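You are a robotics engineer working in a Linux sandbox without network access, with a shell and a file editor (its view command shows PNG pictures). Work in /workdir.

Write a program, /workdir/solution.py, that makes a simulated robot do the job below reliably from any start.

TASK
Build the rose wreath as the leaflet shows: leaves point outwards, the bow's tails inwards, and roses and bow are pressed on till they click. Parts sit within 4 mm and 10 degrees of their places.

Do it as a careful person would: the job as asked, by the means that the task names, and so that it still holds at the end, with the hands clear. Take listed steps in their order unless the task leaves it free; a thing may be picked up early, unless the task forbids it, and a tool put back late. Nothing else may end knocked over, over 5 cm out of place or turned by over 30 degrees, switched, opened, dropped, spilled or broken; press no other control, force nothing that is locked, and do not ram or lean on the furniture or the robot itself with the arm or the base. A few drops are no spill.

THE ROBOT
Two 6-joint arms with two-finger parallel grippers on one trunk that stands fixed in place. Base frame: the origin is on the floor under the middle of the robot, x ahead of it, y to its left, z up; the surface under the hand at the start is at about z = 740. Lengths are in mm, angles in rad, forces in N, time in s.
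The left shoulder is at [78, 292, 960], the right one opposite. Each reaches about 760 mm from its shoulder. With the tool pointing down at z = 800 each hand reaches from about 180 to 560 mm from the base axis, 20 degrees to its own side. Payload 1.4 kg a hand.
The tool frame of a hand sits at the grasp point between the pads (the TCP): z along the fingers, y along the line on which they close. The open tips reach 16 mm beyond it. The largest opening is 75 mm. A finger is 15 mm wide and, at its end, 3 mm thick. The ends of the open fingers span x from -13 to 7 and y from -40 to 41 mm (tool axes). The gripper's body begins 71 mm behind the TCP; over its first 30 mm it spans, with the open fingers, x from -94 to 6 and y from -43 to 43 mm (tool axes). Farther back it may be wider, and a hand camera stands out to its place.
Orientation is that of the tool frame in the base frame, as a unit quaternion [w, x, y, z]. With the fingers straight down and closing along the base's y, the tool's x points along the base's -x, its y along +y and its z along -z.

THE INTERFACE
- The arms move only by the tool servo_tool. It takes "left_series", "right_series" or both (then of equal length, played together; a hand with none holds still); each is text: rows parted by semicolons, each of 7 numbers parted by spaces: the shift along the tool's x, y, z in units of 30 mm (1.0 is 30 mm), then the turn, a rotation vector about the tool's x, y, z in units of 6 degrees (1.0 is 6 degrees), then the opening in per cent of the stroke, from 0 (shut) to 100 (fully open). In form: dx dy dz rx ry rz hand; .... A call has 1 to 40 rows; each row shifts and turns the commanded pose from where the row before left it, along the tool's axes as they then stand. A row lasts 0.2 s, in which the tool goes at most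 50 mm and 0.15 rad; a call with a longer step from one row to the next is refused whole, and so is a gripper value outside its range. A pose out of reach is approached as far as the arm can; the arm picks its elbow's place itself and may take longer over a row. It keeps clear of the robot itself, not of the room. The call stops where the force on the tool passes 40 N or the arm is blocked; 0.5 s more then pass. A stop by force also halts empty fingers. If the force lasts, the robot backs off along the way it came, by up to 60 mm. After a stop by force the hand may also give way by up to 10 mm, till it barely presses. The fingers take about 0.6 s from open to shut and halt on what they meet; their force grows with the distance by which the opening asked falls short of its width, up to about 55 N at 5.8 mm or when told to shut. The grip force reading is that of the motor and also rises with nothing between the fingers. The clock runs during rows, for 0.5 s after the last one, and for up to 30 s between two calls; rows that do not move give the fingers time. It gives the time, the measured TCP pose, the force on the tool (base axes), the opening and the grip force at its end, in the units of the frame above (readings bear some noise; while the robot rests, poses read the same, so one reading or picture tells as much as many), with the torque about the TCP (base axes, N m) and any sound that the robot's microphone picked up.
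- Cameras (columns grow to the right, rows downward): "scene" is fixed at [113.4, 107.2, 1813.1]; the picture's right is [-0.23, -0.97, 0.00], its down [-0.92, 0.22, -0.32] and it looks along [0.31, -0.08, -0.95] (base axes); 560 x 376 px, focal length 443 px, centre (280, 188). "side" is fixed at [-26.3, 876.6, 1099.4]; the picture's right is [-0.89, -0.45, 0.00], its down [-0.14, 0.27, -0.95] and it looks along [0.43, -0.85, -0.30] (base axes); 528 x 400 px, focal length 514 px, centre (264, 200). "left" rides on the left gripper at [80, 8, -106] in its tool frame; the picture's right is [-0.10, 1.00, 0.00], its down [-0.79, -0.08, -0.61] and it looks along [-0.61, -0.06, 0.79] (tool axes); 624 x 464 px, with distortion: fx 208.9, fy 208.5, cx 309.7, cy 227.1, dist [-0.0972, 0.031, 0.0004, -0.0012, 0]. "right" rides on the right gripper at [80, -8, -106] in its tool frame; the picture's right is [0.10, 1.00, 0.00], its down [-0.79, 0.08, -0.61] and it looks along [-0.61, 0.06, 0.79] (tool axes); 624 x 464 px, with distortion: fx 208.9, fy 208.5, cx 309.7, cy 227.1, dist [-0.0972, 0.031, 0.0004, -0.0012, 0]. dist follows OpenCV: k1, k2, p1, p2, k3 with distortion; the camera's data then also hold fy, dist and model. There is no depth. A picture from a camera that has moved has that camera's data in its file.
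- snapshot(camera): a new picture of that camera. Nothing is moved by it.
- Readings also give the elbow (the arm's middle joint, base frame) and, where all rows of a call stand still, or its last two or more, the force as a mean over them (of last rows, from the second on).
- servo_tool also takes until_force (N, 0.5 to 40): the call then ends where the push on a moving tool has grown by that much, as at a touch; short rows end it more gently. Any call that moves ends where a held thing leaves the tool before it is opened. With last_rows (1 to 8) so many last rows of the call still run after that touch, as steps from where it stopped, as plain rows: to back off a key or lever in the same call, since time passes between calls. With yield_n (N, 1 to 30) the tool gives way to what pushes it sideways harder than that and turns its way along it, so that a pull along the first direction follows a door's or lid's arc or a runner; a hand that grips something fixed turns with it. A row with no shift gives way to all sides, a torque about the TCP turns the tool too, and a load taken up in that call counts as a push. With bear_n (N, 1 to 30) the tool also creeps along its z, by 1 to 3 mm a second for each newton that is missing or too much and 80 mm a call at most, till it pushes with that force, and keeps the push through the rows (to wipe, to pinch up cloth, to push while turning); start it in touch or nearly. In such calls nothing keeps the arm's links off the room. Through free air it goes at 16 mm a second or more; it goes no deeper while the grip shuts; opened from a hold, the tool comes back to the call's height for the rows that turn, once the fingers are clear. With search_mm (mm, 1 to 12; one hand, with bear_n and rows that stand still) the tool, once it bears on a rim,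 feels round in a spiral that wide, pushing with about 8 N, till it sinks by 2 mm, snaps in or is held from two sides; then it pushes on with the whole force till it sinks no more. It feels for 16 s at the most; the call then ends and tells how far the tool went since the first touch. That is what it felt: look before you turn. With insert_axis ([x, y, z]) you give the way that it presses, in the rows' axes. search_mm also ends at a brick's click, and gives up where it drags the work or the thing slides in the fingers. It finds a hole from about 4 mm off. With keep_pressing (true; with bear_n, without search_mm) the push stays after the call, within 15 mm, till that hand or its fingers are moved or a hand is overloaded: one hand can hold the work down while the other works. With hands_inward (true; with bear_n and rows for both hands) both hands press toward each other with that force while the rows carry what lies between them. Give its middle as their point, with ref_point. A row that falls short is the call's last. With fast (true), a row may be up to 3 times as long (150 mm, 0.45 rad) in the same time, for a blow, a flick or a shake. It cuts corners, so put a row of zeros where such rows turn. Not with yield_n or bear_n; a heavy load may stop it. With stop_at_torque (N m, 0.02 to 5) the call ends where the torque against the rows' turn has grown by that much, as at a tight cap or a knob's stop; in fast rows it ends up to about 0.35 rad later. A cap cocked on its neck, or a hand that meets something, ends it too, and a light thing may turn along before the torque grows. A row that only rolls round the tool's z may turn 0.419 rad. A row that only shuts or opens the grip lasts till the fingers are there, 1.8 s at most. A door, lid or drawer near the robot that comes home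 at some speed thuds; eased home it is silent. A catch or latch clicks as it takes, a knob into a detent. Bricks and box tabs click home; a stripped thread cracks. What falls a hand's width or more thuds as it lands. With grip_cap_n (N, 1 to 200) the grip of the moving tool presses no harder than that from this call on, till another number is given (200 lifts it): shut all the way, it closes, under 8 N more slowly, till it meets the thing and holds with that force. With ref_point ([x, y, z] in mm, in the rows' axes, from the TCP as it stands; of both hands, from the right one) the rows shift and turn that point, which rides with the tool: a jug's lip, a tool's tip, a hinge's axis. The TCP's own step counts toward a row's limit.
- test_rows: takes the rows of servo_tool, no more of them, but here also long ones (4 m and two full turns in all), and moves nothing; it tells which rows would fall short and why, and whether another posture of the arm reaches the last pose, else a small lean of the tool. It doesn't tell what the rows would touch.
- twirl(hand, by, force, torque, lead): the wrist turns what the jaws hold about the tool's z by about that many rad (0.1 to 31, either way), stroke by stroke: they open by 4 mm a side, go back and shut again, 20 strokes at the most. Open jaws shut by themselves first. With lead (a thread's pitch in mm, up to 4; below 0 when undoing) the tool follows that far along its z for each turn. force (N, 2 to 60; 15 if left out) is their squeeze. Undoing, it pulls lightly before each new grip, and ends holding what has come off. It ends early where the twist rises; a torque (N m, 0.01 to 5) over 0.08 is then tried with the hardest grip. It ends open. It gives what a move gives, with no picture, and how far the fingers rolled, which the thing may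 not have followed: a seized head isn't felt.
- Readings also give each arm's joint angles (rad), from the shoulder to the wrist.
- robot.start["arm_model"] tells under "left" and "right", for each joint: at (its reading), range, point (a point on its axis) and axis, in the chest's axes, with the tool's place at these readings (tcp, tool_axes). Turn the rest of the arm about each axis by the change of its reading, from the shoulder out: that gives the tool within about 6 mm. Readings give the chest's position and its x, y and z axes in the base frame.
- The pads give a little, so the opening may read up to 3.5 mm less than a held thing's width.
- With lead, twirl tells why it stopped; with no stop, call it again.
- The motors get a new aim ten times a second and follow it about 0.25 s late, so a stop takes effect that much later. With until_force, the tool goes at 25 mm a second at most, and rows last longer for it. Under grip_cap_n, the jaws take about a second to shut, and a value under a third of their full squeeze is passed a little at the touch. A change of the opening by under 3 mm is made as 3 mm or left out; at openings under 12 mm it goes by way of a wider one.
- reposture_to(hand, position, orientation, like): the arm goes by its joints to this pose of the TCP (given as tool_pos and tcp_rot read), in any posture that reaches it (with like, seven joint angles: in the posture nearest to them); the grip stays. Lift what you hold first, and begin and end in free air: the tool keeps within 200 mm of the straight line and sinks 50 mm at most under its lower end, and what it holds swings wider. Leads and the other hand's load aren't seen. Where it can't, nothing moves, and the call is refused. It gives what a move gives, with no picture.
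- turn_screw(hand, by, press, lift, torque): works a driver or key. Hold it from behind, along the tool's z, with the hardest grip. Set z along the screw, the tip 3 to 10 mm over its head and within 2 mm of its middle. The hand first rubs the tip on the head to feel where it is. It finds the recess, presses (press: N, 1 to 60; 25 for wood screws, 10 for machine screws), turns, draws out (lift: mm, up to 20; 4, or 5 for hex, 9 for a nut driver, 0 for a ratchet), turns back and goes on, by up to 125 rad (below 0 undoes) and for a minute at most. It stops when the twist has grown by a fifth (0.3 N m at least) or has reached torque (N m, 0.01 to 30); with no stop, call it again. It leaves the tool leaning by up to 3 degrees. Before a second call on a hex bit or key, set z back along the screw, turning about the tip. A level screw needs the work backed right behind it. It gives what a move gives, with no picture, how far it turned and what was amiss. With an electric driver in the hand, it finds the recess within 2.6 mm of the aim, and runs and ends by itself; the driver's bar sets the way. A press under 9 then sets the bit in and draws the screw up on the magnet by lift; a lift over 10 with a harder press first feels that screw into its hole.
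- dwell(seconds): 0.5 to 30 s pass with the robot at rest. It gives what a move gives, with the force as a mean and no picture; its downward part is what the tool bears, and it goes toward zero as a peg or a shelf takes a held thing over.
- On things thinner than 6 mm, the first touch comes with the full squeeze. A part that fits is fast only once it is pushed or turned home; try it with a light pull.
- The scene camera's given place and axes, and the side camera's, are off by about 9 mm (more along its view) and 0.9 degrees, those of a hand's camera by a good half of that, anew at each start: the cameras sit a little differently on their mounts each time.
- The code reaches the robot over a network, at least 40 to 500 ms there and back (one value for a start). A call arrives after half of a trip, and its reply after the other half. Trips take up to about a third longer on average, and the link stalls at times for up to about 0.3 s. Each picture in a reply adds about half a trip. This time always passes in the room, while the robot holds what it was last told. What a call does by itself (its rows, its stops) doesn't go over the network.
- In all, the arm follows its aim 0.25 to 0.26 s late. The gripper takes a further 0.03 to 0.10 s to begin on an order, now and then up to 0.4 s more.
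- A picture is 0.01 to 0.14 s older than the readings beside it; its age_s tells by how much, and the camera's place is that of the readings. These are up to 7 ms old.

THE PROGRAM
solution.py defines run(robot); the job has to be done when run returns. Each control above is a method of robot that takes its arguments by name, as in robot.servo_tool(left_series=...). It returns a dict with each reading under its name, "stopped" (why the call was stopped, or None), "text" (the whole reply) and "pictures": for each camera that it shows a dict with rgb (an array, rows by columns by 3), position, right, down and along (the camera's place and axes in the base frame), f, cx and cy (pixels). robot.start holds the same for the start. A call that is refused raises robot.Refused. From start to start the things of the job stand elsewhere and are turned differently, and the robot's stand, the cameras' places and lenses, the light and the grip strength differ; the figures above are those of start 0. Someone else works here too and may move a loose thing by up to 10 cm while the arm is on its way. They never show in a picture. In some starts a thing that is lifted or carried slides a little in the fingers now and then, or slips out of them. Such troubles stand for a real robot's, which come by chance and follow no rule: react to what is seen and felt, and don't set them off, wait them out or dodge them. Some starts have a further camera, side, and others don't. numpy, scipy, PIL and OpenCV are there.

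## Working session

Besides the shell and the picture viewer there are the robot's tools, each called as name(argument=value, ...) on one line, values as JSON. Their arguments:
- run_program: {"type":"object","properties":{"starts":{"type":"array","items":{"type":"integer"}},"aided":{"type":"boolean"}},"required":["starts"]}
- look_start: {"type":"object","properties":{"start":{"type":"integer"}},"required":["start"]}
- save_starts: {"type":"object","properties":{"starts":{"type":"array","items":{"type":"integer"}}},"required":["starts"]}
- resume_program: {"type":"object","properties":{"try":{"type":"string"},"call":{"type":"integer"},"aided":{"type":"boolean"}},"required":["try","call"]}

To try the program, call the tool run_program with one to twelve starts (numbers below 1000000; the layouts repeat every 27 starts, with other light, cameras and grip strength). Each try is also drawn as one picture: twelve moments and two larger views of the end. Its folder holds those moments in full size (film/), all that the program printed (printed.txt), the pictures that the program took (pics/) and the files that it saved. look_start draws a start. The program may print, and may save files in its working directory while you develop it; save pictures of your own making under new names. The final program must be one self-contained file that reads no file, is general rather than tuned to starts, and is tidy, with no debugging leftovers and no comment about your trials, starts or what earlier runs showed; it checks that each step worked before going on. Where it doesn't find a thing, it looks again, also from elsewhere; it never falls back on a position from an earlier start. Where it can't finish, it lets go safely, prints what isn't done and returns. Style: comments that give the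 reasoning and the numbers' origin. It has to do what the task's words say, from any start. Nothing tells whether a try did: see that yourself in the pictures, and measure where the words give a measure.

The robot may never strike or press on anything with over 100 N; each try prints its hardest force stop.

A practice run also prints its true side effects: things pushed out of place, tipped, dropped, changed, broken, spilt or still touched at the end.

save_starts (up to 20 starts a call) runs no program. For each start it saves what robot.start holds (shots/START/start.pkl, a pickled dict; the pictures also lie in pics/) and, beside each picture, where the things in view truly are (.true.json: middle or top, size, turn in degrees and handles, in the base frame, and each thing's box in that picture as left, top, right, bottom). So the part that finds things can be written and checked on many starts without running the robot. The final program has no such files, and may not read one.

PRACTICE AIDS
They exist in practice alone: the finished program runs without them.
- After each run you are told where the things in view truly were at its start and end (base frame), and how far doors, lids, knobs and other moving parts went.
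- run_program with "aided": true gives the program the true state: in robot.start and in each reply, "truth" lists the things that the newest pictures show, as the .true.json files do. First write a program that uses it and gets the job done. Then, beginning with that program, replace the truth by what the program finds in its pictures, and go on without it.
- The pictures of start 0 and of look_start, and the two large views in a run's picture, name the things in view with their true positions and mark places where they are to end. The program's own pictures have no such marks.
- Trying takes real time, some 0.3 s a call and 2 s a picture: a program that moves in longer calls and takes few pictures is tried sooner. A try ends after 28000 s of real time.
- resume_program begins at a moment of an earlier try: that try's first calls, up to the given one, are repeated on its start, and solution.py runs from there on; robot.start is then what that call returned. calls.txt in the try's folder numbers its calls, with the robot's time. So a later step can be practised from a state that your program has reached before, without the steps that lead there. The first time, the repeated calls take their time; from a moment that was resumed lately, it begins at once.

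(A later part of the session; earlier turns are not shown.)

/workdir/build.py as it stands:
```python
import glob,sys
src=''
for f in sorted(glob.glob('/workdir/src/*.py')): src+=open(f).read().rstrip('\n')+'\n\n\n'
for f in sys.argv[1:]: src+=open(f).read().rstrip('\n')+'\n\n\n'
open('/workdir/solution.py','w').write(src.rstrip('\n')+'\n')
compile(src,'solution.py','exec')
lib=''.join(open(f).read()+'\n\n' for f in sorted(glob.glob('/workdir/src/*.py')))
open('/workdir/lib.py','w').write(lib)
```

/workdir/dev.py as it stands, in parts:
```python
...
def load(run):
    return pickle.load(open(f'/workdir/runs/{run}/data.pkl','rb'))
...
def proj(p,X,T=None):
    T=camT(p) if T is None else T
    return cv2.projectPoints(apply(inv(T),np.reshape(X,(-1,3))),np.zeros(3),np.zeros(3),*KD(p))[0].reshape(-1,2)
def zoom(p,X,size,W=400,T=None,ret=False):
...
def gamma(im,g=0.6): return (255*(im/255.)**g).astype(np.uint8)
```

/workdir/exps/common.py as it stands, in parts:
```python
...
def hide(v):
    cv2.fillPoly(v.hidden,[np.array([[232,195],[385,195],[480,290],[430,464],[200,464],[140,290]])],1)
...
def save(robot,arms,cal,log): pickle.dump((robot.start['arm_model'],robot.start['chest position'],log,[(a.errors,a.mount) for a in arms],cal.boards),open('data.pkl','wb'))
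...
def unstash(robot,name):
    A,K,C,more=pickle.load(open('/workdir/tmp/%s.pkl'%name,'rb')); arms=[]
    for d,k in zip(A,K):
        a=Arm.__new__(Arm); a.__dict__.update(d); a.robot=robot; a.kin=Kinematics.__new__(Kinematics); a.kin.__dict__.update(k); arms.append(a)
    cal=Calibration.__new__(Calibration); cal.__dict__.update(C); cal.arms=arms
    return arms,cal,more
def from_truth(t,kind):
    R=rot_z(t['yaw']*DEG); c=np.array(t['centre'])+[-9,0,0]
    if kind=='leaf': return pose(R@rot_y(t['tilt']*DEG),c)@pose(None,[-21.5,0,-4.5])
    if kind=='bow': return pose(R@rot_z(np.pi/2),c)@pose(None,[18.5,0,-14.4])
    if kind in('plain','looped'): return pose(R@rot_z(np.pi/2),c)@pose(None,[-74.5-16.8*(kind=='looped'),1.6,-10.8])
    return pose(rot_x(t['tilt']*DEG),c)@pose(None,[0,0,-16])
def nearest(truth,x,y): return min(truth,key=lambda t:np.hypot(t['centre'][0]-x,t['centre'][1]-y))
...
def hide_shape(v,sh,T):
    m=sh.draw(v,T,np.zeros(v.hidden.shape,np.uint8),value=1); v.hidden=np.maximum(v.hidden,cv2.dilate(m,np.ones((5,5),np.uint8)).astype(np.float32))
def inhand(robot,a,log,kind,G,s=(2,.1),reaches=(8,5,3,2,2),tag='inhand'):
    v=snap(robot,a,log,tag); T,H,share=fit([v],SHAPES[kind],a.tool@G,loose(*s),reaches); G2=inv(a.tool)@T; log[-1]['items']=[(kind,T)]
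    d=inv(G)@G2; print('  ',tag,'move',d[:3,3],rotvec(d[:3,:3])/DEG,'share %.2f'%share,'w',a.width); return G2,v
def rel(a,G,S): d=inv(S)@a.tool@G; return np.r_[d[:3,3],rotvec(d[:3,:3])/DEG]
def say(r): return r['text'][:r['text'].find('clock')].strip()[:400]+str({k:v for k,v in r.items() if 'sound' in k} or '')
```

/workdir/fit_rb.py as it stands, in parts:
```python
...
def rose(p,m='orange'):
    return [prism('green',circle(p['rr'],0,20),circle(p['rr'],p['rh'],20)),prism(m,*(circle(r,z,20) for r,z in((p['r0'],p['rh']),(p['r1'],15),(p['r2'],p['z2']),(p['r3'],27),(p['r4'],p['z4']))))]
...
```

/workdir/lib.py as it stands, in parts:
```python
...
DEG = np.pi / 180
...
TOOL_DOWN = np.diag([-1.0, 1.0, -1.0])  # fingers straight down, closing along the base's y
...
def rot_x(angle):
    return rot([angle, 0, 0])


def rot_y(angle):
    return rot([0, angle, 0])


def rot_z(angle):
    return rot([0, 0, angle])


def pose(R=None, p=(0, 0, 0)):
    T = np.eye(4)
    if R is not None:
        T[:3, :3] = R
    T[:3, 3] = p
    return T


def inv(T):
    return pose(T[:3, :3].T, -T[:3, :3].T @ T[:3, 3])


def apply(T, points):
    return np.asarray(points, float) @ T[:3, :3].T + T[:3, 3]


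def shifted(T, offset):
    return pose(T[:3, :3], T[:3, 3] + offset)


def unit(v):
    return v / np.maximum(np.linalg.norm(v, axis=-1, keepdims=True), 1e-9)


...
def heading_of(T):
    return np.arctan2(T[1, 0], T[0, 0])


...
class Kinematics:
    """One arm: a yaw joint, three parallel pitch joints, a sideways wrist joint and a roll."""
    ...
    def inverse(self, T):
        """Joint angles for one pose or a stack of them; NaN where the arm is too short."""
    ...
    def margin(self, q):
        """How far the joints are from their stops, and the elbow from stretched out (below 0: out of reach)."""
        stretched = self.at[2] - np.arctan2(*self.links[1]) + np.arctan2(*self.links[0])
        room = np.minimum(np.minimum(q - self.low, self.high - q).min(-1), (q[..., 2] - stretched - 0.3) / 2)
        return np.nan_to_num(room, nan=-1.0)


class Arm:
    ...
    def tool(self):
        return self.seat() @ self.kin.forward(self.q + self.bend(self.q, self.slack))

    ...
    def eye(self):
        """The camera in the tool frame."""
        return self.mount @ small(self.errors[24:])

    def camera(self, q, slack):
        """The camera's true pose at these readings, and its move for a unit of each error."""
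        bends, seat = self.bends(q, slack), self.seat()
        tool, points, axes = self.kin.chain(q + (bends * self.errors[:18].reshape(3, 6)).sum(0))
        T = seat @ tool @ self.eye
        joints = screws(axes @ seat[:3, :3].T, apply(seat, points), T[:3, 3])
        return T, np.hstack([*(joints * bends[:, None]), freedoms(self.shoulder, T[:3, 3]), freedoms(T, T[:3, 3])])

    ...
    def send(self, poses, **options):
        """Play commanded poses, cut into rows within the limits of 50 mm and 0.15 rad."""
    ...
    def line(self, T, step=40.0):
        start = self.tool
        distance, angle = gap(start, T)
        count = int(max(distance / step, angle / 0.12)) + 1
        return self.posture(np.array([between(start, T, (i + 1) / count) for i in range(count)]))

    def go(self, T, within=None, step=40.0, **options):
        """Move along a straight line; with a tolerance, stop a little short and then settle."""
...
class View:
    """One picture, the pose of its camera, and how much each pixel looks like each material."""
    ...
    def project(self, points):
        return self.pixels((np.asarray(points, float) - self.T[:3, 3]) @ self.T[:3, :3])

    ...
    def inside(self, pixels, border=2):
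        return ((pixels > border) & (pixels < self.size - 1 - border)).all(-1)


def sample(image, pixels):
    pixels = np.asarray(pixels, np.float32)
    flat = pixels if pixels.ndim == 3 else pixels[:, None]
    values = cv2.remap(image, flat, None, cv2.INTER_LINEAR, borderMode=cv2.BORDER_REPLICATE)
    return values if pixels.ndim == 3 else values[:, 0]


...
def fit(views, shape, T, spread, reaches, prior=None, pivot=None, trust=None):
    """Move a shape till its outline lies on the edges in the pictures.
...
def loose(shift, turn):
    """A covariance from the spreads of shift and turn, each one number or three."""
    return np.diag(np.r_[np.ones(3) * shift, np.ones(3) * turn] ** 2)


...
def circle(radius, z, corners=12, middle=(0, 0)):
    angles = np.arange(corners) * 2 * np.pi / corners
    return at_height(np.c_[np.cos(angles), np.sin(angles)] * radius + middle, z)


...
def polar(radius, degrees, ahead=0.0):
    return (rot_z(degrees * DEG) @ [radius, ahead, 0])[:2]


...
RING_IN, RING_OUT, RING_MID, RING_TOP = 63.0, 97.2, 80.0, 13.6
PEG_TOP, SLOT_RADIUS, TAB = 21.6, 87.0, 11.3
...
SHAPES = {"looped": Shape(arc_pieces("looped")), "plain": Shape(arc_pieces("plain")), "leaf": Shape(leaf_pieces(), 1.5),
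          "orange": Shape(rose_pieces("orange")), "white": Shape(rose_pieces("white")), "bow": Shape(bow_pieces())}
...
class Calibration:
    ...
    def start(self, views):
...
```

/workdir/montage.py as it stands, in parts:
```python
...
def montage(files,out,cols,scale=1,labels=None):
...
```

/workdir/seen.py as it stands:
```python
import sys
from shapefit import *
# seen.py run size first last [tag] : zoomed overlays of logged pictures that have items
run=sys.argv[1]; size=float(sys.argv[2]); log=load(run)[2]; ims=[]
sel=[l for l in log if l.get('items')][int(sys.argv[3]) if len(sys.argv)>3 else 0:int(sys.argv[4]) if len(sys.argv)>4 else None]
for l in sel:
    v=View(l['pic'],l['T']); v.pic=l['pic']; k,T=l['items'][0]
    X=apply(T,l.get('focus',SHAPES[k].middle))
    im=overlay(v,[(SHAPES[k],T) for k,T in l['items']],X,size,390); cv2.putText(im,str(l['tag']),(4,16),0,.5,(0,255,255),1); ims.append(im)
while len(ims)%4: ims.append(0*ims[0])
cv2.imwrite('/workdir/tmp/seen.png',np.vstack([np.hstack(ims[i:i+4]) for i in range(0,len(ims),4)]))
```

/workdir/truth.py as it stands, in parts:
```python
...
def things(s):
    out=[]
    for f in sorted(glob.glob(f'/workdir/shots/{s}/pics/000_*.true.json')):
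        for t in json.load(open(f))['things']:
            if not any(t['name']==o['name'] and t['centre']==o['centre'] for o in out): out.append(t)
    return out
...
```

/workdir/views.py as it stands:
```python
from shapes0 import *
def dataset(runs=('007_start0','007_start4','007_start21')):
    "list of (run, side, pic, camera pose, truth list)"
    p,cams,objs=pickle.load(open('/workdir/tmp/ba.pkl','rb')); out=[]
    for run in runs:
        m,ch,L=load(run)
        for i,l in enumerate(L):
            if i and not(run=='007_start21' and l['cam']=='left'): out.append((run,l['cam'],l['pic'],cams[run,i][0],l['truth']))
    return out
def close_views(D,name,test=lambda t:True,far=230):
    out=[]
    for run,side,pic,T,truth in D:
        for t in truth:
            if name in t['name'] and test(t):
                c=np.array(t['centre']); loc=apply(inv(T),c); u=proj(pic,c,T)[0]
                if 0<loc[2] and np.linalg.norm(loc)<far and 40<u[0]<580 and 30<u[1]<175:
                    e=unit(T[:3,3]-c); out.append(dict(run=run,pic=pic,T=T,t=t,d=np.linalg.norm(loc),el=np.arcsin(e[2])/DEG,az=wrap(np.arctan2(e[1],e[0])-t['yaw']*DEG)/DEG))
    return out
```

resume_program(try="015_start0", call=79, aided=true)

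```text
start 0: the program ran to its end; ended at 245 s after 76 calls; force stops 0; side effects: wreath sprig0 is still touched; picture: runs/016_start0/film.png
truly, at the start (base frame, mm): looped wreath arc middle [584.0, 93.0, 751.0], turned -84.0 degrees; plain wreath arc middle [593.0, 306.0, 757.0], turned -77.0 degrees; plain wreath arc middle [460.0, 399.0, 765.0], turned -90.0 degrees; plain wreath arc middle [370.0, 463.0, 765.0], turned -108.0 degrees; leaf sprig middle [457.0, 239.0, 742.0], turned 67.0 degrees; leaf sprig middle [477.0, -160.0, 759.0], turned 0.0 degrees; leaf sprig middle [280.0, -104.0, 749.0], turned 7.0 degrees; leaf sprig middle [616.0, -58.0, 742.0], turned 74.0 degrees; leaf sprig middle [603.0, -300.0, 742.0], turned -58.0 degrees; wreath rose middle [343.0, 71.0, 756.0], turned -41.0 degrees; wreath rose middle [365.0, -329.0, 756.0], turned 51.0 degrees; wreath rose middle [402.0, -160.0, 770.0], turned -90.0 degrees; wreath rose middle [354.0, -253.0, 770.0], turned -13.0 degrees; wreath rose middle [266.0, -32.0, 756.0], turned 49.0 degrees; wreath rose middle [267.0, -286.0, 756.0], turned 55.0 degrees; satin bow middle [298.0, 231.0, 754.0], turned -148.0 degrees
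truly, at the end (base frame, mm): looped wreath arc middle [584.0, 93.0, 751.0], turned -84.0 degrees; plain wreath arc middle [593.0, 306.0, 757.0], turned -77.0 degrees; plain wreath arc middle [459.0, 399.0, 765.0], turned -90.0 degrees; plain wreath arc middle [370.0, 463.0, 765.0], turned -108.0 degrees; leaf sprig middle [494.0, 400.0, 793.0], turned 0.0 degrees; leaf sprig middle [477.0, -160.0, 759.0], turned 0.0 degrees; leaf sprig middle [280.0, -104.0, 749.0], turned 7.0 degrees; leaf sprig middle [616.0, -58.0, 742.0], turned 74.0 degrees; leaf sprig middle [603.0, -300.0, 742.0], turned -58.0 degrees; wreath rose middle [343.0, 71.0, 756.0], turned -41.0 degrees; wreath rose middle [365.0, -329.0, 756.0], turned 51.0 degrees; wreath rose middle [402.0, -160.0, 770.0], turned -90.0 degrees; wreath rose middle [354.0, -253.0, 770.0], turned -13.0 degrees; wreath rose middle [266.0, -32.0, 756.0], turned 49.0 degrees; wreath rose middle [267.0, -286.0, 756.0], turned 55.0 degrees; satin bow middle [298.0, 231.0, 754.0], turned -148.0 degrees
off (0, 0) [ 0.4  0.  13.8] -> [-0.2  1.2  8.9  0.2  0.   0. ] [ 0.1 -0.8  2.6] 
   (0, 0) move [-0.   0.2  0.1] [0.6 0.2 0.1] share 0.69 w 36.4
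   arc [-0.8  0.8 -0.1] tip [ 0.6  1.  -2.6]
   up move [ 0.  -0.1  0.1] [0.1 0.3 0.2] share 0.71 w 36.4
off (0, 1.2) [-1.5  1.  12.4] -> [ 0.2  0.7  9.4 -0.1  0.1 -0.1] [-0.8  0.3  3.3] 
   (0, 1.2) move [ 0.   0.1 -0.1] [ 0.3 -0.1  0. ] share 0.69 w 36.4
   arc [-0.8 -0.2 -0.1] tip [ 0.1  2.  -2. ]
   up move [ 0.  -0.1  0. ] [-0.1  0.1  0.1] share 0.71 w 36.4
off (1.2, 0) [ 0.6 -0.2 13. ] -> [ 1.2 -0.2  8.6  0.1  0.2 -0. ] [-0.2  0.5  2.6] 
   (1.2, 0) move [ 0.   0.  -0.1] [ 0.1 -0.1 -0. ] share 0.69 w 36.4
   arc [-0.7 -0.  -0. ] tip [ 1.  -0.5 -3. ]
   up move [ 0.  -0.1  0. ] [-0.2  0.1  0. ] share 0.70 w 36.4
off (-1.2, 0) [-0.9  0.1 13.1] -> [-1.6 -0.7  8.8  0.  -0.2 -0.1] [0.1 1.  3.4] 
   (-1.2, 0) move [ 0.   0.  -0.1] [-0.  -0.2 -0.1] share 0.69 w 36.4
   arc [-1.1 -0.5 -0.2] tip [-1.   0.  -2.2]
   up move [ 0.  -0.1  0.1] [-0.   0.3  0.1] share 0.70 w 36.4
off (0, -2) [ 0.4 -2.  13.3] -> [ 1.  -0.7  9.2  0.2 -0.   0.1] [ 0.4 -0.5  2.4] 
   (0, -2) move [ 0.   0.  -0.1] [-0.  -0.1 -0.1] share 0.69 w 36.4
   arc [-1.4  0.5 -0.1] tip [ 1.3 -1.5 -2.5]
   up move [ 0.  -0.1  0.1] [-0.1  0.2  0.1] share 0.72 w 36.4
off (2, 0) [ 2.   0.2 13.6] -> [ 3.7  0.1  9.7  0.1 -0.4  0. ] [-0.1  0.3  2.8] 
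   (2, 0) move [ 0.   0.  -0.1] [-0.  -0.3 -0. ] share 0.71 w 36.4
   arc [-1.1 -0.2 -0. ] tip [ 3.8  0.9 -2. ]
   up move [ 0.  -0.   0.1] [-0.2  0.2 -0.1] share 0.77 w 36.4
off (-2, 0) [-2.6 -0.4 13.6] -> [-1.   0.2  9.6 -0.1 -0.1 -0.1] [ 0.6 -0.6  3.1] 
   (-2, 0) move [ 0.   0.  -0.1] [ 0.  -0.2 -0. ] share 0.70 w 36.4
   arc [-1.2  0.4  0. ] tip [-0.8 -0.3 -2. ]
   up move [ 0.  -0.   0.1] [0.1 0.2 0.1] share 0.71 w 36.4
```

```bash
cd /workdir && export OMP_NUM_THREADS=1 && python3 seen.py 016_start0 36
```

```text
(no output)
```

View /workdir/tmp/seen.png

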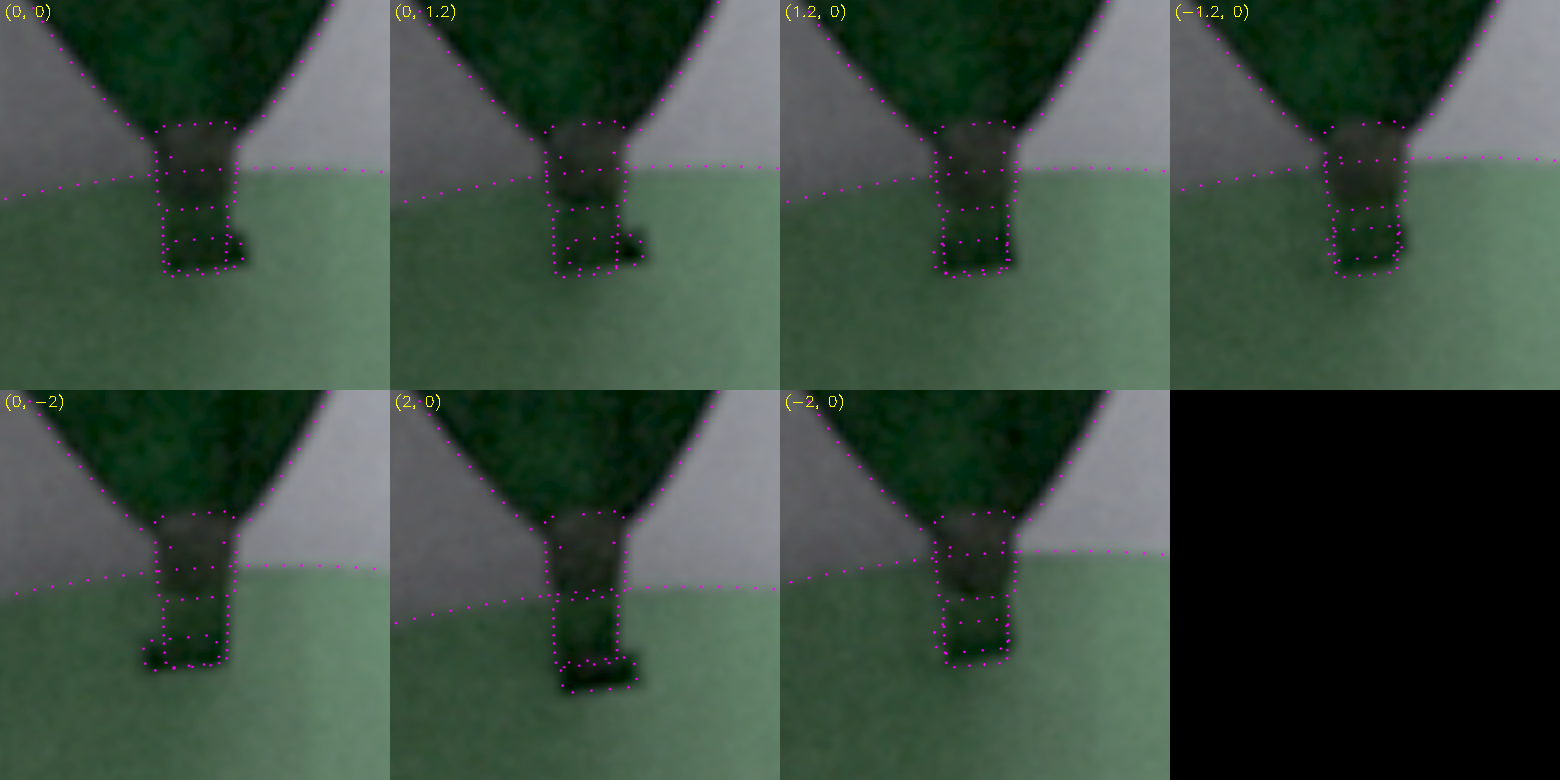

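```bash
cd /workdir && cat > exps/e13.py <<'E'
def run(robot):
    log=[]; arms,cal,more=unstash(robot,'s1'); G,A=more['G'],more['A']; L,R=arms; a=L
    ray=unit(apply(G,[0,0,0])-a.eye[:3,3]); G=shifted(G,-3*ray)
    S=A@pose(None,[SLOT_RADIUS,0,RING_TOP])
    for off,bear in(((0,0),3),((0,1.5),3),((1.5,0),3),((-1.5,0),6),((0,-2.5),6),((2,2),6)):
        a.go(shifted(S,[*off,TAB+1])@inv(G),.8); r0=rel(a,G,S); t=a.reply['clock']
        r=a.send([a.command]*3,bear_n=bear,search_mm=4,insert_axis=list(-a.read[2,:3])); print('off',off,r0[:3],'->',rel(a,G,S),a.force,'%.0fs'%(r['clock']-t),say(r)); a.command=a.read
        G2,v=inhand(robot,a,log,'leaf',G,s=(.3,.1),reaches=(5,3,2,2),tag=str(off)); hide_shape(v,SHAPES['leaf'],a.tool@G)
        A2,H,share=fit([v],SHAPES['plain'],A,loose([3,3,.3],[.005,.005,.05]),(8,5,3,2,2)); log[-1]['items']+=[('plain',A2)]; log[-1]['focus']=[0,0,0]
        S=A2@pose(None,[SLOT_RADIUS,0,RING_TOP]); print('   arc',(inv(A)@A2)[:3,3],heading_of(A2)/DEG,'tip',apply(inv(S)@a.tool@G,[0,0,-TAB])); A=A2
        a.go(shifted(a.tool,[0,0,22]),step=3)
        G2,v=inhand(robot,a,log,'leaf',G,s=(.3,.1),reaches=(5,3,2,2),tag='up');  hide_shape(v,SHAPES['leaf'],a.tool@G); log.pop()
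        A,H,share=fit([v],SHAPES['plain'],A,loose([3,3,.3],[.005,.005,.05]),(8,5,3,2,2)); S=A@pose(None,[SLOT_RADIUS,0,RING_TOP])
    save(robot,arms,cal,log)
E
python3 build.py exps/common.py exps/e13.py
```

```text
(no output)
```

resume_program(try="015_start0", call=79, aided=true)

```text
start 0: the program ran to its end; ended at 298 s after 59 calls; force stops 0; side effects: wreath arc2 is still touched; wreath sprig0 is still touched; picture: runs/017_start0/film.png
truly, at the start (base frame, mm): looped wreath arc middle [584.0, 93.0, 751.0], turned -84.0 degrees; plain wreath arc middle [593.0, 306.0, 757.0], turned -77.0 degrees; plain wreath arc middle [460.0, 399.0, 765.0], turned -90.0 degrees; plain wreath arc middle [370.0, 463.0, 765.0], turned -108.0 degrees; leaf sprig middle [457.0, 239.0, 742.0], turned 67.0 degrees; leaf sprig middle [477.0, -160.0, 759.0], turned 0.0 degrees; leaf sprig middle [280.0, -104.0, 749.0], turned 7.0 degrees; leaf sprig middle [616.0, -58.0, 742.0], turned 74.0 degrees; leaf sprig middle [603.0, -300.0, 742.0], turned -58.0 degrees; wreath rose middle [343.0, 71.0, 756.0], turned -41.0 degrees; wreath rose middle [365.0, -329.0, 756.0], turned 51.0 degrees; wreath rose middle [402.0, -160.0, 770.0], turned -90.0 degrees; wreath rose middle [354.0, -253.0, 770.0], turned -13.0 degrees; wreath rose middle [266.0, -32.0, 756.0], turned 49.0 degrees; wreath rose middle [267.0, -286.0, 756.0], turned 55.0 degrees; satin bow middle [298.0, 231.0, 754.0], turned -148.0 degrees
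truly, at the end (base frame, mm): looped wreath arc middle [584.0, 93.0, 751.0], turned -84.0 degrees; plain wreath arc middle [593.0, 306.0, 757.0], turned -77.0 degrees; plain wreath arc middle [459.0, 399.0, 765.0], turned -90.0 degrees; plain wreath arc middle [370.0, 463.0, 765.0], turned -108.0 degrees; leaf sprig middle [483.0, 402.0, 765.0], turned 1.0 degrees; leaf sprig middle [477.0, -160.0, 759.0], turned 0.0 degrees; leaf sprig middle [280.0, -104.0, 749.0], turned 7.0 degrees; leaf sprig middle [616.0, -58.0, 742.0], turned 74.0 degrees; leaf sprig middle [603.0, -300.0, 742.0], turned -58.0 degrees; wreath rose middle [343.0, 71.0, 756.0], turned -41.0 degrees; wreath rose middle [365.0, -329.0, 756.0], turned 51.0 degrees; wreath rose middle [402.0, -160.0, 770.0], turned -90.0 degrees; wreath rose middle [354.0, -253.0, 770.0], turned -13.0 degrees; wreath rose middle [266.0, -32.0, 756.0], turned 49.0 degrees; wreath rose middle [267.0, -286.0, 756.0], turned 55.0 degrees; satin bow middle [298.0, 231.0, 754.0], turned -148.0 degrees
off (0, 0) [-0.5  0.1 12.2] -> [ 7.  -0.3  5.4  0.9 -2.1 -0.4] [1.1 0.8 5.2] 18s 
   (0, 0) move [-0.5 -0.2  2.8] [0.1 7.6 0.5] share 0.60 w 36.4
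   arc [-1.9 -1.1 -0.4] -0.09769829302184299 tip [ 9.4  0.7 -5.2]
   up move [-0.5 -0.1  2.9] [0.5 8.  0.4] share 0.55 w 36.4
off (0, 1.5) [ 0.1 -0.8 12.3] -> [16.5  2.5 -0.9  0.9 -3.8  0.3] [0.3 0.1 4.8] 17s 
   (0, 1.5) move [-0.2 -0.7  1.2] [-0.5  3.1  1.6] share 0.22 w 36.4
   arc [0.  0.1 0.6] -0.26392345593150335 tip [ 17.4   3.  -12.8]
   up move [-0.1 -0.8  0.8] [-0.9  2.   1.8] share 0.25 w 36.4
off (1.5, 0) [ 1.9 -0.2 12.2] -> [ 5.5  0.1 -7.2  0.3 -1.2  0. ] [-0.6 -0.4  4.9] 11s 
   (1.5, 0) move [-0.  -0.   0.2] [-0.   0.5  0. ] share 0.03 w 36.4
   arc [ 0.8 -0.3  0.2] -0.3270768849174365 tip [  5.3   0.8 -19.1]
   up move [-0.1 -0.8  1. ] [0.2 2.7 2. ] share 0.12 w 36.4
off (-1.5, 0) [-2.4 -0.2 12.4] -> [  2.4   0.5 -14.9  -0.    0.3   0.2] [-1.6 -0.7  5.8] 9s 
   (-1.5, 0) move [-0.1 -0.3  0.8] [-0.   2.   0.8] share 0.05 w 36.4
   arc [0.3 0.  0.1] -0.3508377863589787 tip [  2.2   0.6 -26.4]
   up move [ 0.1  0.6 -0.4] [ 0.3 -0.9 -1.6] share 0.05 w 36.4
off (0, -2.5) [-0.7 -2.9 12.4] -> [ 17.5   1.  -20.1   0.9  -3.9  -0.2] [-0.9 -0.   5.2] 12s 
   (0, -2.5) move [ 0.2 -0.6 -1.3] [-0.1 -3.3  1.6] share 0.08 w 36.4
   arc [0.  0.3 0.1] -0.21796294315577142 tip [ 18.4   0.7 -31.5]
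   up move [-0.  -0.4  0.3] [-0.1  0.7  0.9] share 0.04 w 36.4
off (2, 2) [ 2.2  2.2 11.8] -> [ 11.6   4.7 -27.4   0.7  -8.1  -0.3] [1.  0.3 7.1] 21s 
   (2, 2) move [-0.  0.  0.] [-0.  0. -0.] share 0.01 w 36.4
   arc [-2.5  0.4 -1.3] -0.1682528261699822 tip [ 15.8   4.5 -36.9]
   up move [-0. -0.  0.] [-0.2  0.1  0.1] share 0.00 w 36.4
```

save_starts(starts=[27,54,31])

```text
shots/27: start.pkl, pics/000_scene.true.json, pics/000_right.true.json, pics/000_left.true.json, pics/000_side.true.json
shots/54: start.pkl, pics/000_scene.true.json, pics/000_right.true.json, pics/000_left.true.json, pics/000_side.true.json
shots/31: start.pkl, pics/000_scene.true.json, pics/000_right.true.json, pics/000_left.true.json, pics/000_side.true.json
```

```bash
cd /workdir
cat truth.py; cat montage.py | head -20
```

```text
import json,glob,sys
def things(s):
    out=[]
    for f in sorted(glob.glob(f'/workdir/shots/{s}/pics/000_*.true.json')):
        for t in json.load(open(f))['things']:
            if not any(t['name']==o['name'] and t['centre']==o['centre'] for o in out): out.append(t)
    return out
if __name__=='__main__':
    for s in map(int,sys.argv[1:]):
        print(s)
        for t in sorted(things(s),key=lambda t:t['name']): print('  ',t['name'],t['centre'],t['yaw'],t['tilt'],{k:v for k,v in t.items() if k not in('name','centre','yaw','tilt','box','size','foot_top_z')} or '')
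import sys,cv2,numpy as np
def montage(files,out,cols,scale=1,labels=None):
    ims=[cv2.imread(f) if isinstance(f,str) else f for f in files]
    h=max(i.shape[0] for i in ims); w=max(i.shape[1] for i in ims)
    rows=(len(ims)+cols-1)//cols
    M=np.zeros((rows*h,cols*w,3),np.uint8)
    for k,i in enumerate(ims):
        r,c=divmod(k,cols); M[r*h:r*h+i.shape[0],c*w:c*w+i.shape[1]]=i
    if scale!=1: M=cv2.resize(M,None,fx=scale,fy=scale,interpolation=cv2.INTER_CUBIC if scale>1 else cv2.INTER_AREA)
    if labels:
        for k,l in enumerate(labels):
            r,c=divmod(k,cols); cv2.putText(M,str(l),(int(c*w*scale)+4,int(r*h*scale)+16),0,0.55,(255,0,255),2)
    cv2.imwrite(out,M)
```

```bash
cd /workdir && python3 - <<'E'
from truth import things
import numpy as np
for a,b in((0,27),(0,54),(4,31)):
    A,B=things(a),things(b); print(a,b,[np.round(min((np.array(t['centre'])-u['centre'] for u in A if u['name']==t['name']),key=np.linalg.norm))[:2].tolist() for t in B][:8])
from montage import montage
montage([f'shots/{s}/pics/000_scene.png' for s in (4,31,8,11,12,21,17,24,26)],'tmp/m.png',3,1,(4,31,8,11,12,21,17,24,26))
E
```

```text
0 27 [[0.0, 0.0], [0.0, 0.0], [-1.0, 0.0], [-1.0, 0.0], [0.0, 0.0], [0.0, 0.0], [0.0, 0.0], [0.0, 0.0]]
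0 54 [[0.0, 0.0], [0.0, 0.0], [-1.0, 0.0], [-1.0, 0.0], [0.0, 0.0], [0.0, 0.0], [0.0, 0.0], [0.0, 0.0]]
4 31 [[0.0, 0.0], [0.0, 0.0], [0.0, 0.0], [0.0, 0.0], [0.0, 0.0], [0.0, 0.0], [0.0, 0.0], [0.0, 0.0]]
```

View /workdir/tmp/m.png

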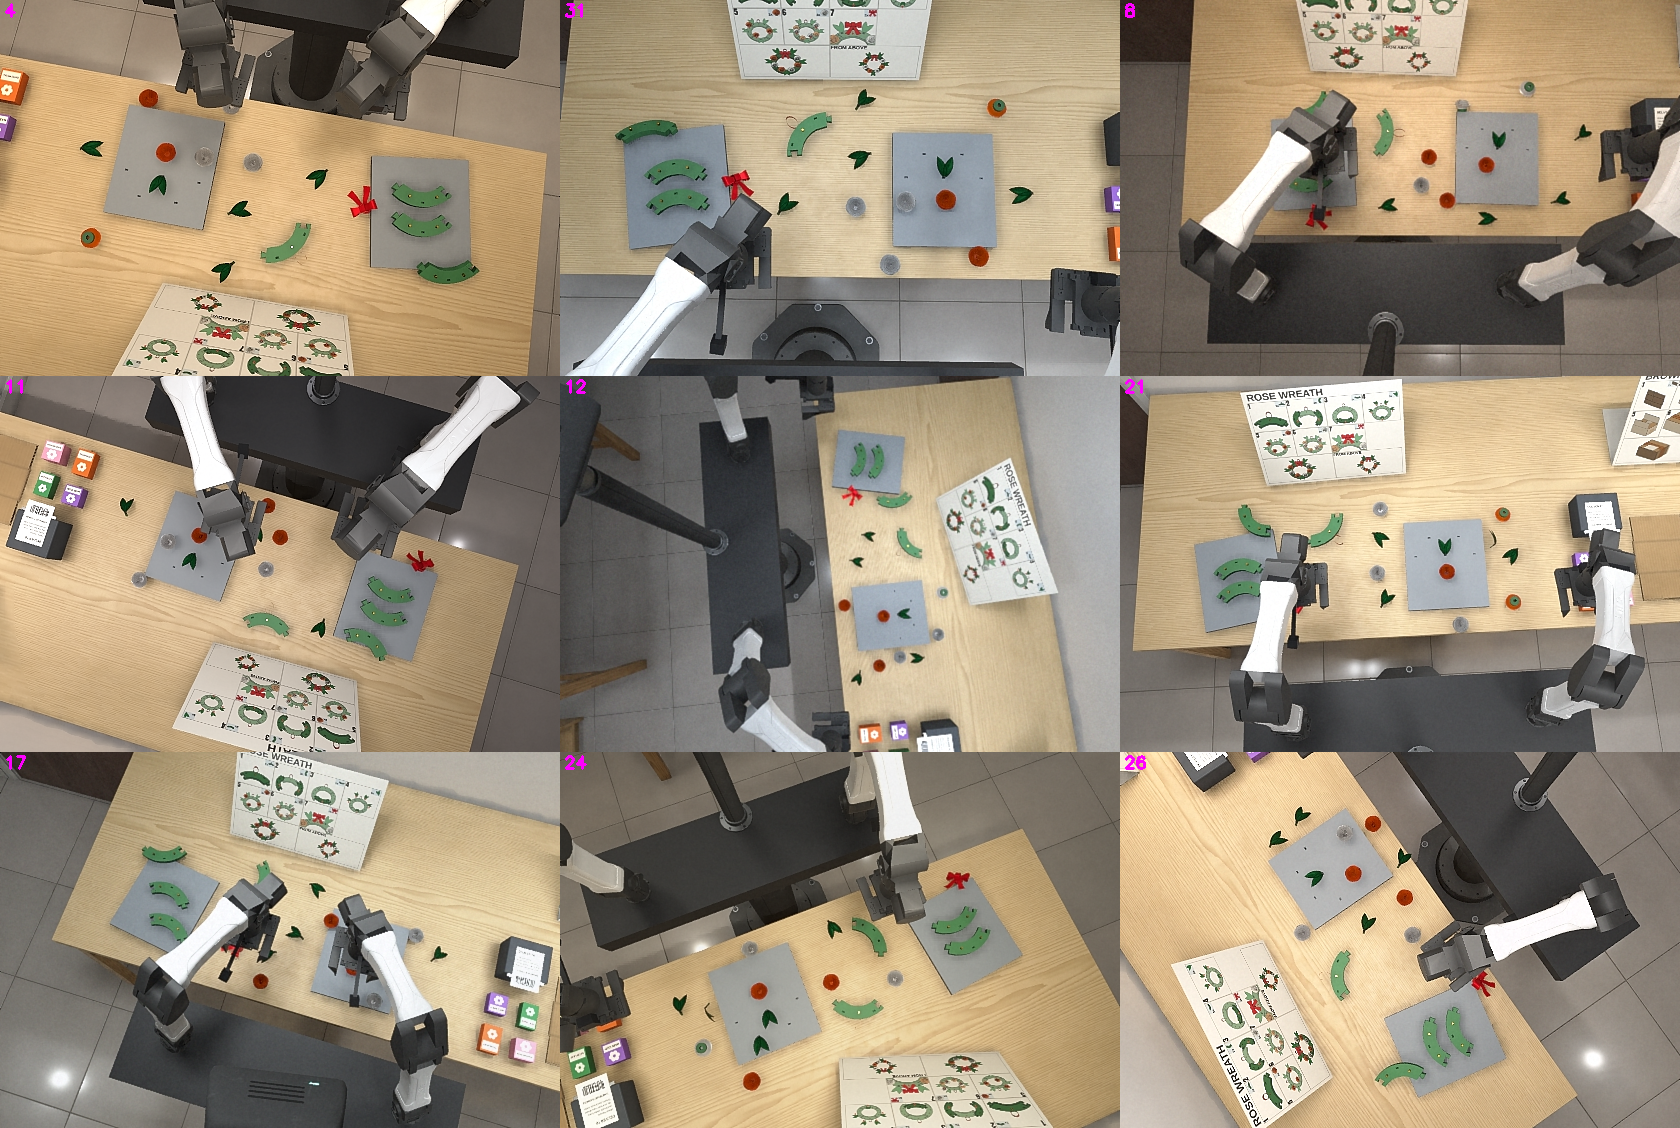

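```bash
cd /workdir && export OMP_NUM_THREADS=1 && cat > reach.py <<'E'
from dev import *
from truth import things
exec(open('exps/common.py').read())
def grasps(kind):
    out=[]
    if kind in('plain','looped'):
        for a in(0,-15,15,-30,30):
            for lean in(0,-10,10,-20,20):
                for s in(1,-1):
                    for t in np.arange(-45,46,7.5):
                        R=rot_z(a*DEG)@rot_z(s*np.pi/2)@rot_y(t*DEG)@rot_x(lean*DEG)@TOOL_DOWN; out.append((abs(a)/15+abs(lean)/10*3,t,pose(R,np.r_[polar(80,a),8]-R@[0,0,11])))
    if kind=='leaf':
        for lean in(0,-10,10,-20,20):
          for yaw in (0,-10,10,-20,20):
            for s in(0,1):
                for t in np.arange(-45,46,7.5):
                    R=rot_y(-34*DEG)@rot_z(s*np.pi+yaw*DEG)@rot_y(t*DEG)@rot_x(lean*DEG)@TOOL_DOWN; out.append((abs(lean)/10*3+abs(yaw)/10,t,pose(R,np.r_[24,0,17.3]-R@[0,0,11])))
    if kind=='rose':
        for yaw in np.arange(0,360,15):
            for t in np.arange(-45,46,7.5):
                R=rot_z(yaw*DEG)@rot_y(t*DEG)@TOOL_DOWN; out.append((0,t,pose(R,np.r_[0,0,15]-R@[0,0,9])))
    return out
for s in range(27):
    st=pickle.load(open(f'shots/{s}/start.pkl','rb')); K=[Kinematics(st['arm_model'][k],np.array(st['chest position'])) for k in('left','right')]; line=[]
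    for t in things(s):
        kind={'looped wreath arc':'looped','plain wreath arc':'plain','leaf sprig':'leaf','wreath rose':'rose'}.get(t['name'])
        if not kind: continue
        t=dict(t); t['centre']=np.array(t['centre'])+[9,0,0]; tilt=t['tilt']
        if kind=='rose': t['tilt']=0
        if kind=='leaf': t['tilt']=34
        P=from_truth(t,kind); g=grasps(kind); T=P@np.array([x[2] for x in g]); cost=np.array([x[0]+abs(x[1])/100 for x in g])
        best=[np.where(k.margin(k.inverse(T))>.04,cost,99).min() for k in K]
        if min(best)>.25: line.append('%s(%d,%d,T%d):%.2f'%(kind,*t['centre'][:2]-[9,0],tilt,min(best)))
    print(s,' '.join(line))
E
python3 reach.py
```

```text
0 leaf(616,-58,T34):0.45
1 looped(612,96,T0):0.45 plain(596,347,T31):1.07 leaf(671,-52,T34):0.45
2 looped(635,62,T0):1.38
3 
4 looped(667,16,T0):0.45 plain(656,368,T31):2.30 leaf(738,-128,T34):99.00 leaf(601,-123,T34):2.15 rose(723,-438,T180):99.00
5 looped(561,70,T0):0.45 leaf(681,-336,T34):2.45
6 looped(634,131,T0):1.23 leaf(672,-19,T34):7.45
7 plain(649,253,T13):0.38 leaf(631,-110,T34):1.38 leaf(626,-188,T34):1.30
8 
9 leaf(627,-163,T34):0.30
10 
11 looped(582,32,T0):0.38
12 looped(617,-67,T0):3.45 rose(730,-249,T180):99.00 rose(691,-396,T0):0.38
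13 looped(686,-23,T0):1.45 plain(670,271,T19):2.38 leaf(631,-452,T34):0.30 rose(642,-233,T0):0.30
14 looped(600,50,T0):0.30 rose(662,-128,T0):0.38 rose(679,-286,T180):0.38
15 
16 looped(574,35,T0):0.30
17 plain(577,547,T0):1.30 leaf(605,74,T34):0.45
18 plain(618,422,T20):1.15 leaf(639,-54,T34):0.45
19 looped(586,-6,T0):0.38 leaf(649,-362,T34):4.22
20 leaf(687,-223,T34):2.45
21 plain(633,443,T9):0.30 leaf(570,79,T34):0.38 rose(655,71,T0):0.38
22 
23 looped(528,29,T0):0.30 plain(608,261,T0):0.45
24 
25 looped(595,166,T0):1.00 plain(614,370,T0):1.15 rose(618,15,T0):0.38
26 looped(636,88,T0):1.45 plain(642,404,T9):0.30 rose(642,-57,T0):0.38
```

```bash
cd /workdir && export OMP_NUM_THREADS=1 && cat > reach2.py <<'E'
from dev import *
st=pickle.load(open(f'shots/4/start.pkl','rb')); k=Kinematics(st['arm_model']['right'],np.array(st['chest position']))
print(k.shoulder,k.links,np.linalg.norm(k.links,axis=1),k.low,k.high,k.foot)
P=np.array([[-94,43,-71],[-94,-43,-71],[6,43,-71],[6,-43,-71],[95,20,-95],[95,-20,-95]])
for roll in(0,30,60,90,110):
    s=''
    for t in(30,40,45,50,55,60,65):
        R=rot_y(-t*DEG)@rot_z(roll*DEG)@TOOL_DOWN; r=np.arange(500,800.); T=np.array([pose(R,np.array([k.foot[0]+x,k.foot[1],750])-R@[0,0,14]) for x in r])
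        m=k.margin(k.inverse(T)); s+=' t%d: %d/%d low%+d'%(t,r[m>.04].max(),r[m>-.08].max(),(apply(T[0],P)[:,2].min()-750))
    print(roll,s)
E
python3 reach2.py; python3 truth.py 4 6 12 | grep -E "738|723|730|672|617|667|656"
```

```text
[ 19.95 960.3 ] [[  0.03 264.04]
 [244.98  59.97]
 [  0.04 -73.99]] [264.04 252.21  73.99] [-2.58 -1.54  0.03 -1.54  0.03 -2.06] [3.02 2.06 3.05 1.54 3.11 2.06] [  59.9 -300. ]
0  t30: 615/623 low+46 t40: 656/664 low+22 t45: 675/683 low+9 t50: 693/701 low-2 t55: 709/717 low-15 t60: 723/731 low-27 t65: 734/742 low-40
30  t30: 619/627 low+48 t40: 660/668 low+24 t45: 679/687 low+11 t50: 696/704 low+0 t55: 711/719 low-13 t60: 725/733 low-25 t65: 736/744 low-37
60  t30: 633/641 low+53 t40: 672/680 low+39 t45: 689/697 low+31 t50: 705/713 low+20 t55: 719/727 low+9 t60: 730/738 low-1 t65: 740/748 low-12
90  t30: 652/660 low+52 t40: 688/696 low+37 t45: 704/712 low+29 t50: 717/725 low+21 t55: 729/737 low+13 t60: 738/746 low+5 t65: 745/753 low-3
110  t30: 665/673 low+37 t40: 699/707 low+18 t45: 714/722 low+8 t50: 726/734 low+0 t55: 736/744 low-10 t60: 743/752 low-20 t65: 748/756 low-29
   leaf sprig [738.0, -128.0, 742.0] -42.0 34 
   looped wreath arc [667.0, 16.0, 751.0] -39.0 0 
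   plain wreath arc [656.0, 368.0, 763.0] -77.0 31 
   wreath rose [723.0, -438.0, 756.0] -149.0 180 
   leaf sprig [672.0, -19.0, 742.0] 39.0 34 
   looped wreath arc [617.0, -67.0, 751.0] 125.0 0 
   wreath rose [730.0, -249.0, 756.0] -156.0 180 
```

```bash
cd /workdir
export OMP_NUM_THREADS=1; cat > tmp/v.py <<'E'
from dev import *
log=load('012_start0')[2]
from collections import Counter
print(Counter(l.get('tag') for l in log))
# find views showing the other hand's camera
for r in ('007_start0','010_start0'):
    d=load(r); print(r,len(d),[type(x) for x in d]); 
E
PYTHONPATH=. python3 tmp/v.py; python3 - <<'E'
import cv2,pickle,numpy as np
import sys; sys.path.insert(0,'/workdir')
from dev import *
ims=[]
for s in (0,27,54,31,1,2,3,5,6,7,9,10):
    st=pickle.load(open(f'/workdir/shots/{s}/start.pkl','rb'))
    if 'side' in st['pictures']:
        X=st['pictures']['left']['position']; p=st['pictures']['side']; u=proj(p,X)[0]
        if 30<u[0]<500 and 30<u[1]<370: ims.append(gamma(zoom(p,np.array(X)+[50,0,0],300,390)))
print(len(ims)); montage(ims[:4],'/workdir/tmp/m.png',4)
E
```

```text
10Traceback (most recent call last):
  File "/workdir/tmp/v.py", line 1, in <module>
    from dev import *
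  File "/workdir/dev.py", line 1, in <module>
    from lib import *
  File "/workdir/lib.py", line 1, in <module>
    import cv2
ModuleNotFoundError: No module named 'cv2'
```

View /workdir/tmp/m.png

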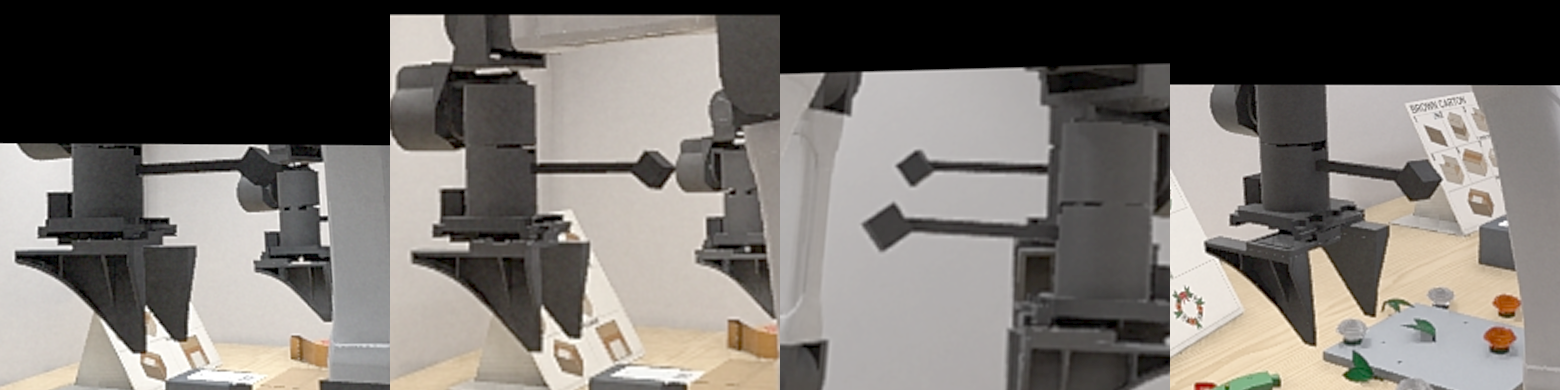

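```bash
cd /workdir && export OMP_NUM_THREADS=1; cat > v.py <<'E'
from shapefit import *
exec(open('exps/common.py').read())
log=load('012_start0')[2]
from collections import Counter
print(Counter(l.get('tag') for l in log))
truth=log[0]['truth']; T=from_truth(nearest(truth,584,93),'looped'); T[2,3]=740
c=apply(T,[105,0,7]); L=sorted(log[1:],key=lambda l:np.linalg.norm(l['T'][:3,3]-c))
vs=[]
for l in L:
    v=View(l['pic'],l['T']); v.pic=l['pic']; hide(v); u=v.project(c)
    if v.inside(u,30) and sample(v.hidden,u[None])[0]==0: vs.append(v)
    if len(vs)==5: break
T,H,s=fit(vs,SHAPES['looped'],T,loose([8,8,.5],[.01,.01,.1]),(14,10,7,5,3,2,2)); print(s)
ims=[]
for v in vs:
    im,f=zoom(v.pic,apply(T,[108,0,7]),75,310,v.T,True); im=gamma(im)
    for u in f(apply(T,circle(15.5,7,24,(112,0)))): cv2.circle(im,tuple(u.astype(int)),1,(255,0,255),-1)
    ims.append(im)
for xy,z in(((354,-253),770),((266,-32),756)):
  c=np.r_[np.array(xy)-[9,0],z]; n=0
  for l in log[:17][::-1]:
    v=View(l['pic'],l.get('T')); 
    if l['cam']!='scene': hide(v)
    u=v.project(c)
    if v.inside(u,30) and sample(v.hidden,u[None])[0]==0 and (n<4 or l['cam']=='scene'): ims.append(zoom(l['pic'],c,110,310,v.T)); n+=1
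montage(ims,'tmp/m.png',5)
E
python3 v.py
```

```text
Traceback (most recent call last):
  File "/workdir/v.py", line 5, in <module>
    print(Counter(l.get('tag') for l in log))
          ~~~~~~~^^^^^^^^^^^^^^^^^^^^^^^^^^^
TypeError: unhashable type: 'dict'
```

View /workdir/tmp/m.png

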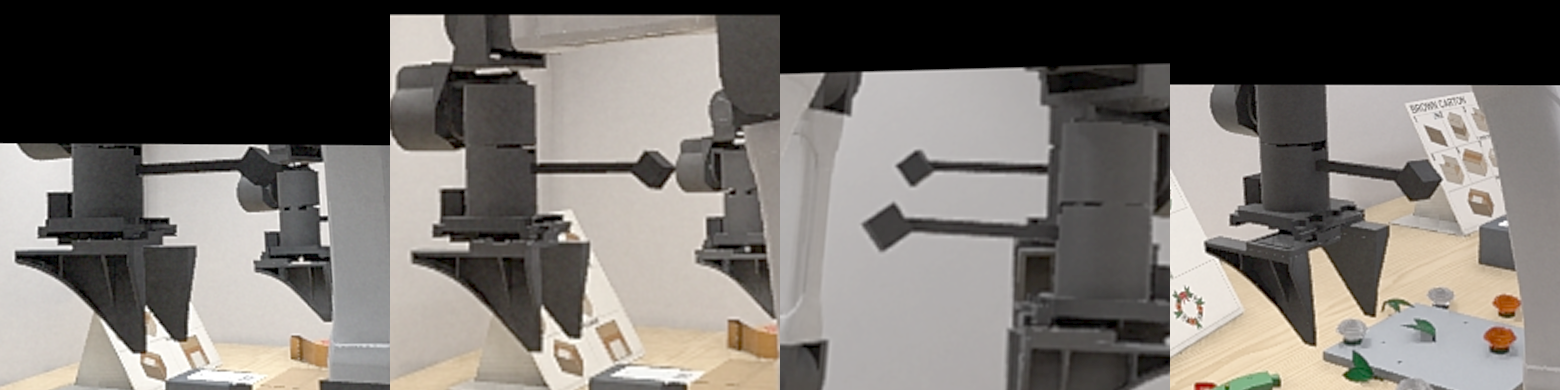

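```bash
cd /workdir && export OMP_NUM_THREADS=1; sed -i '/Counter/d' v.py && python3 v.py
```

```text
0.7740370082041201
```

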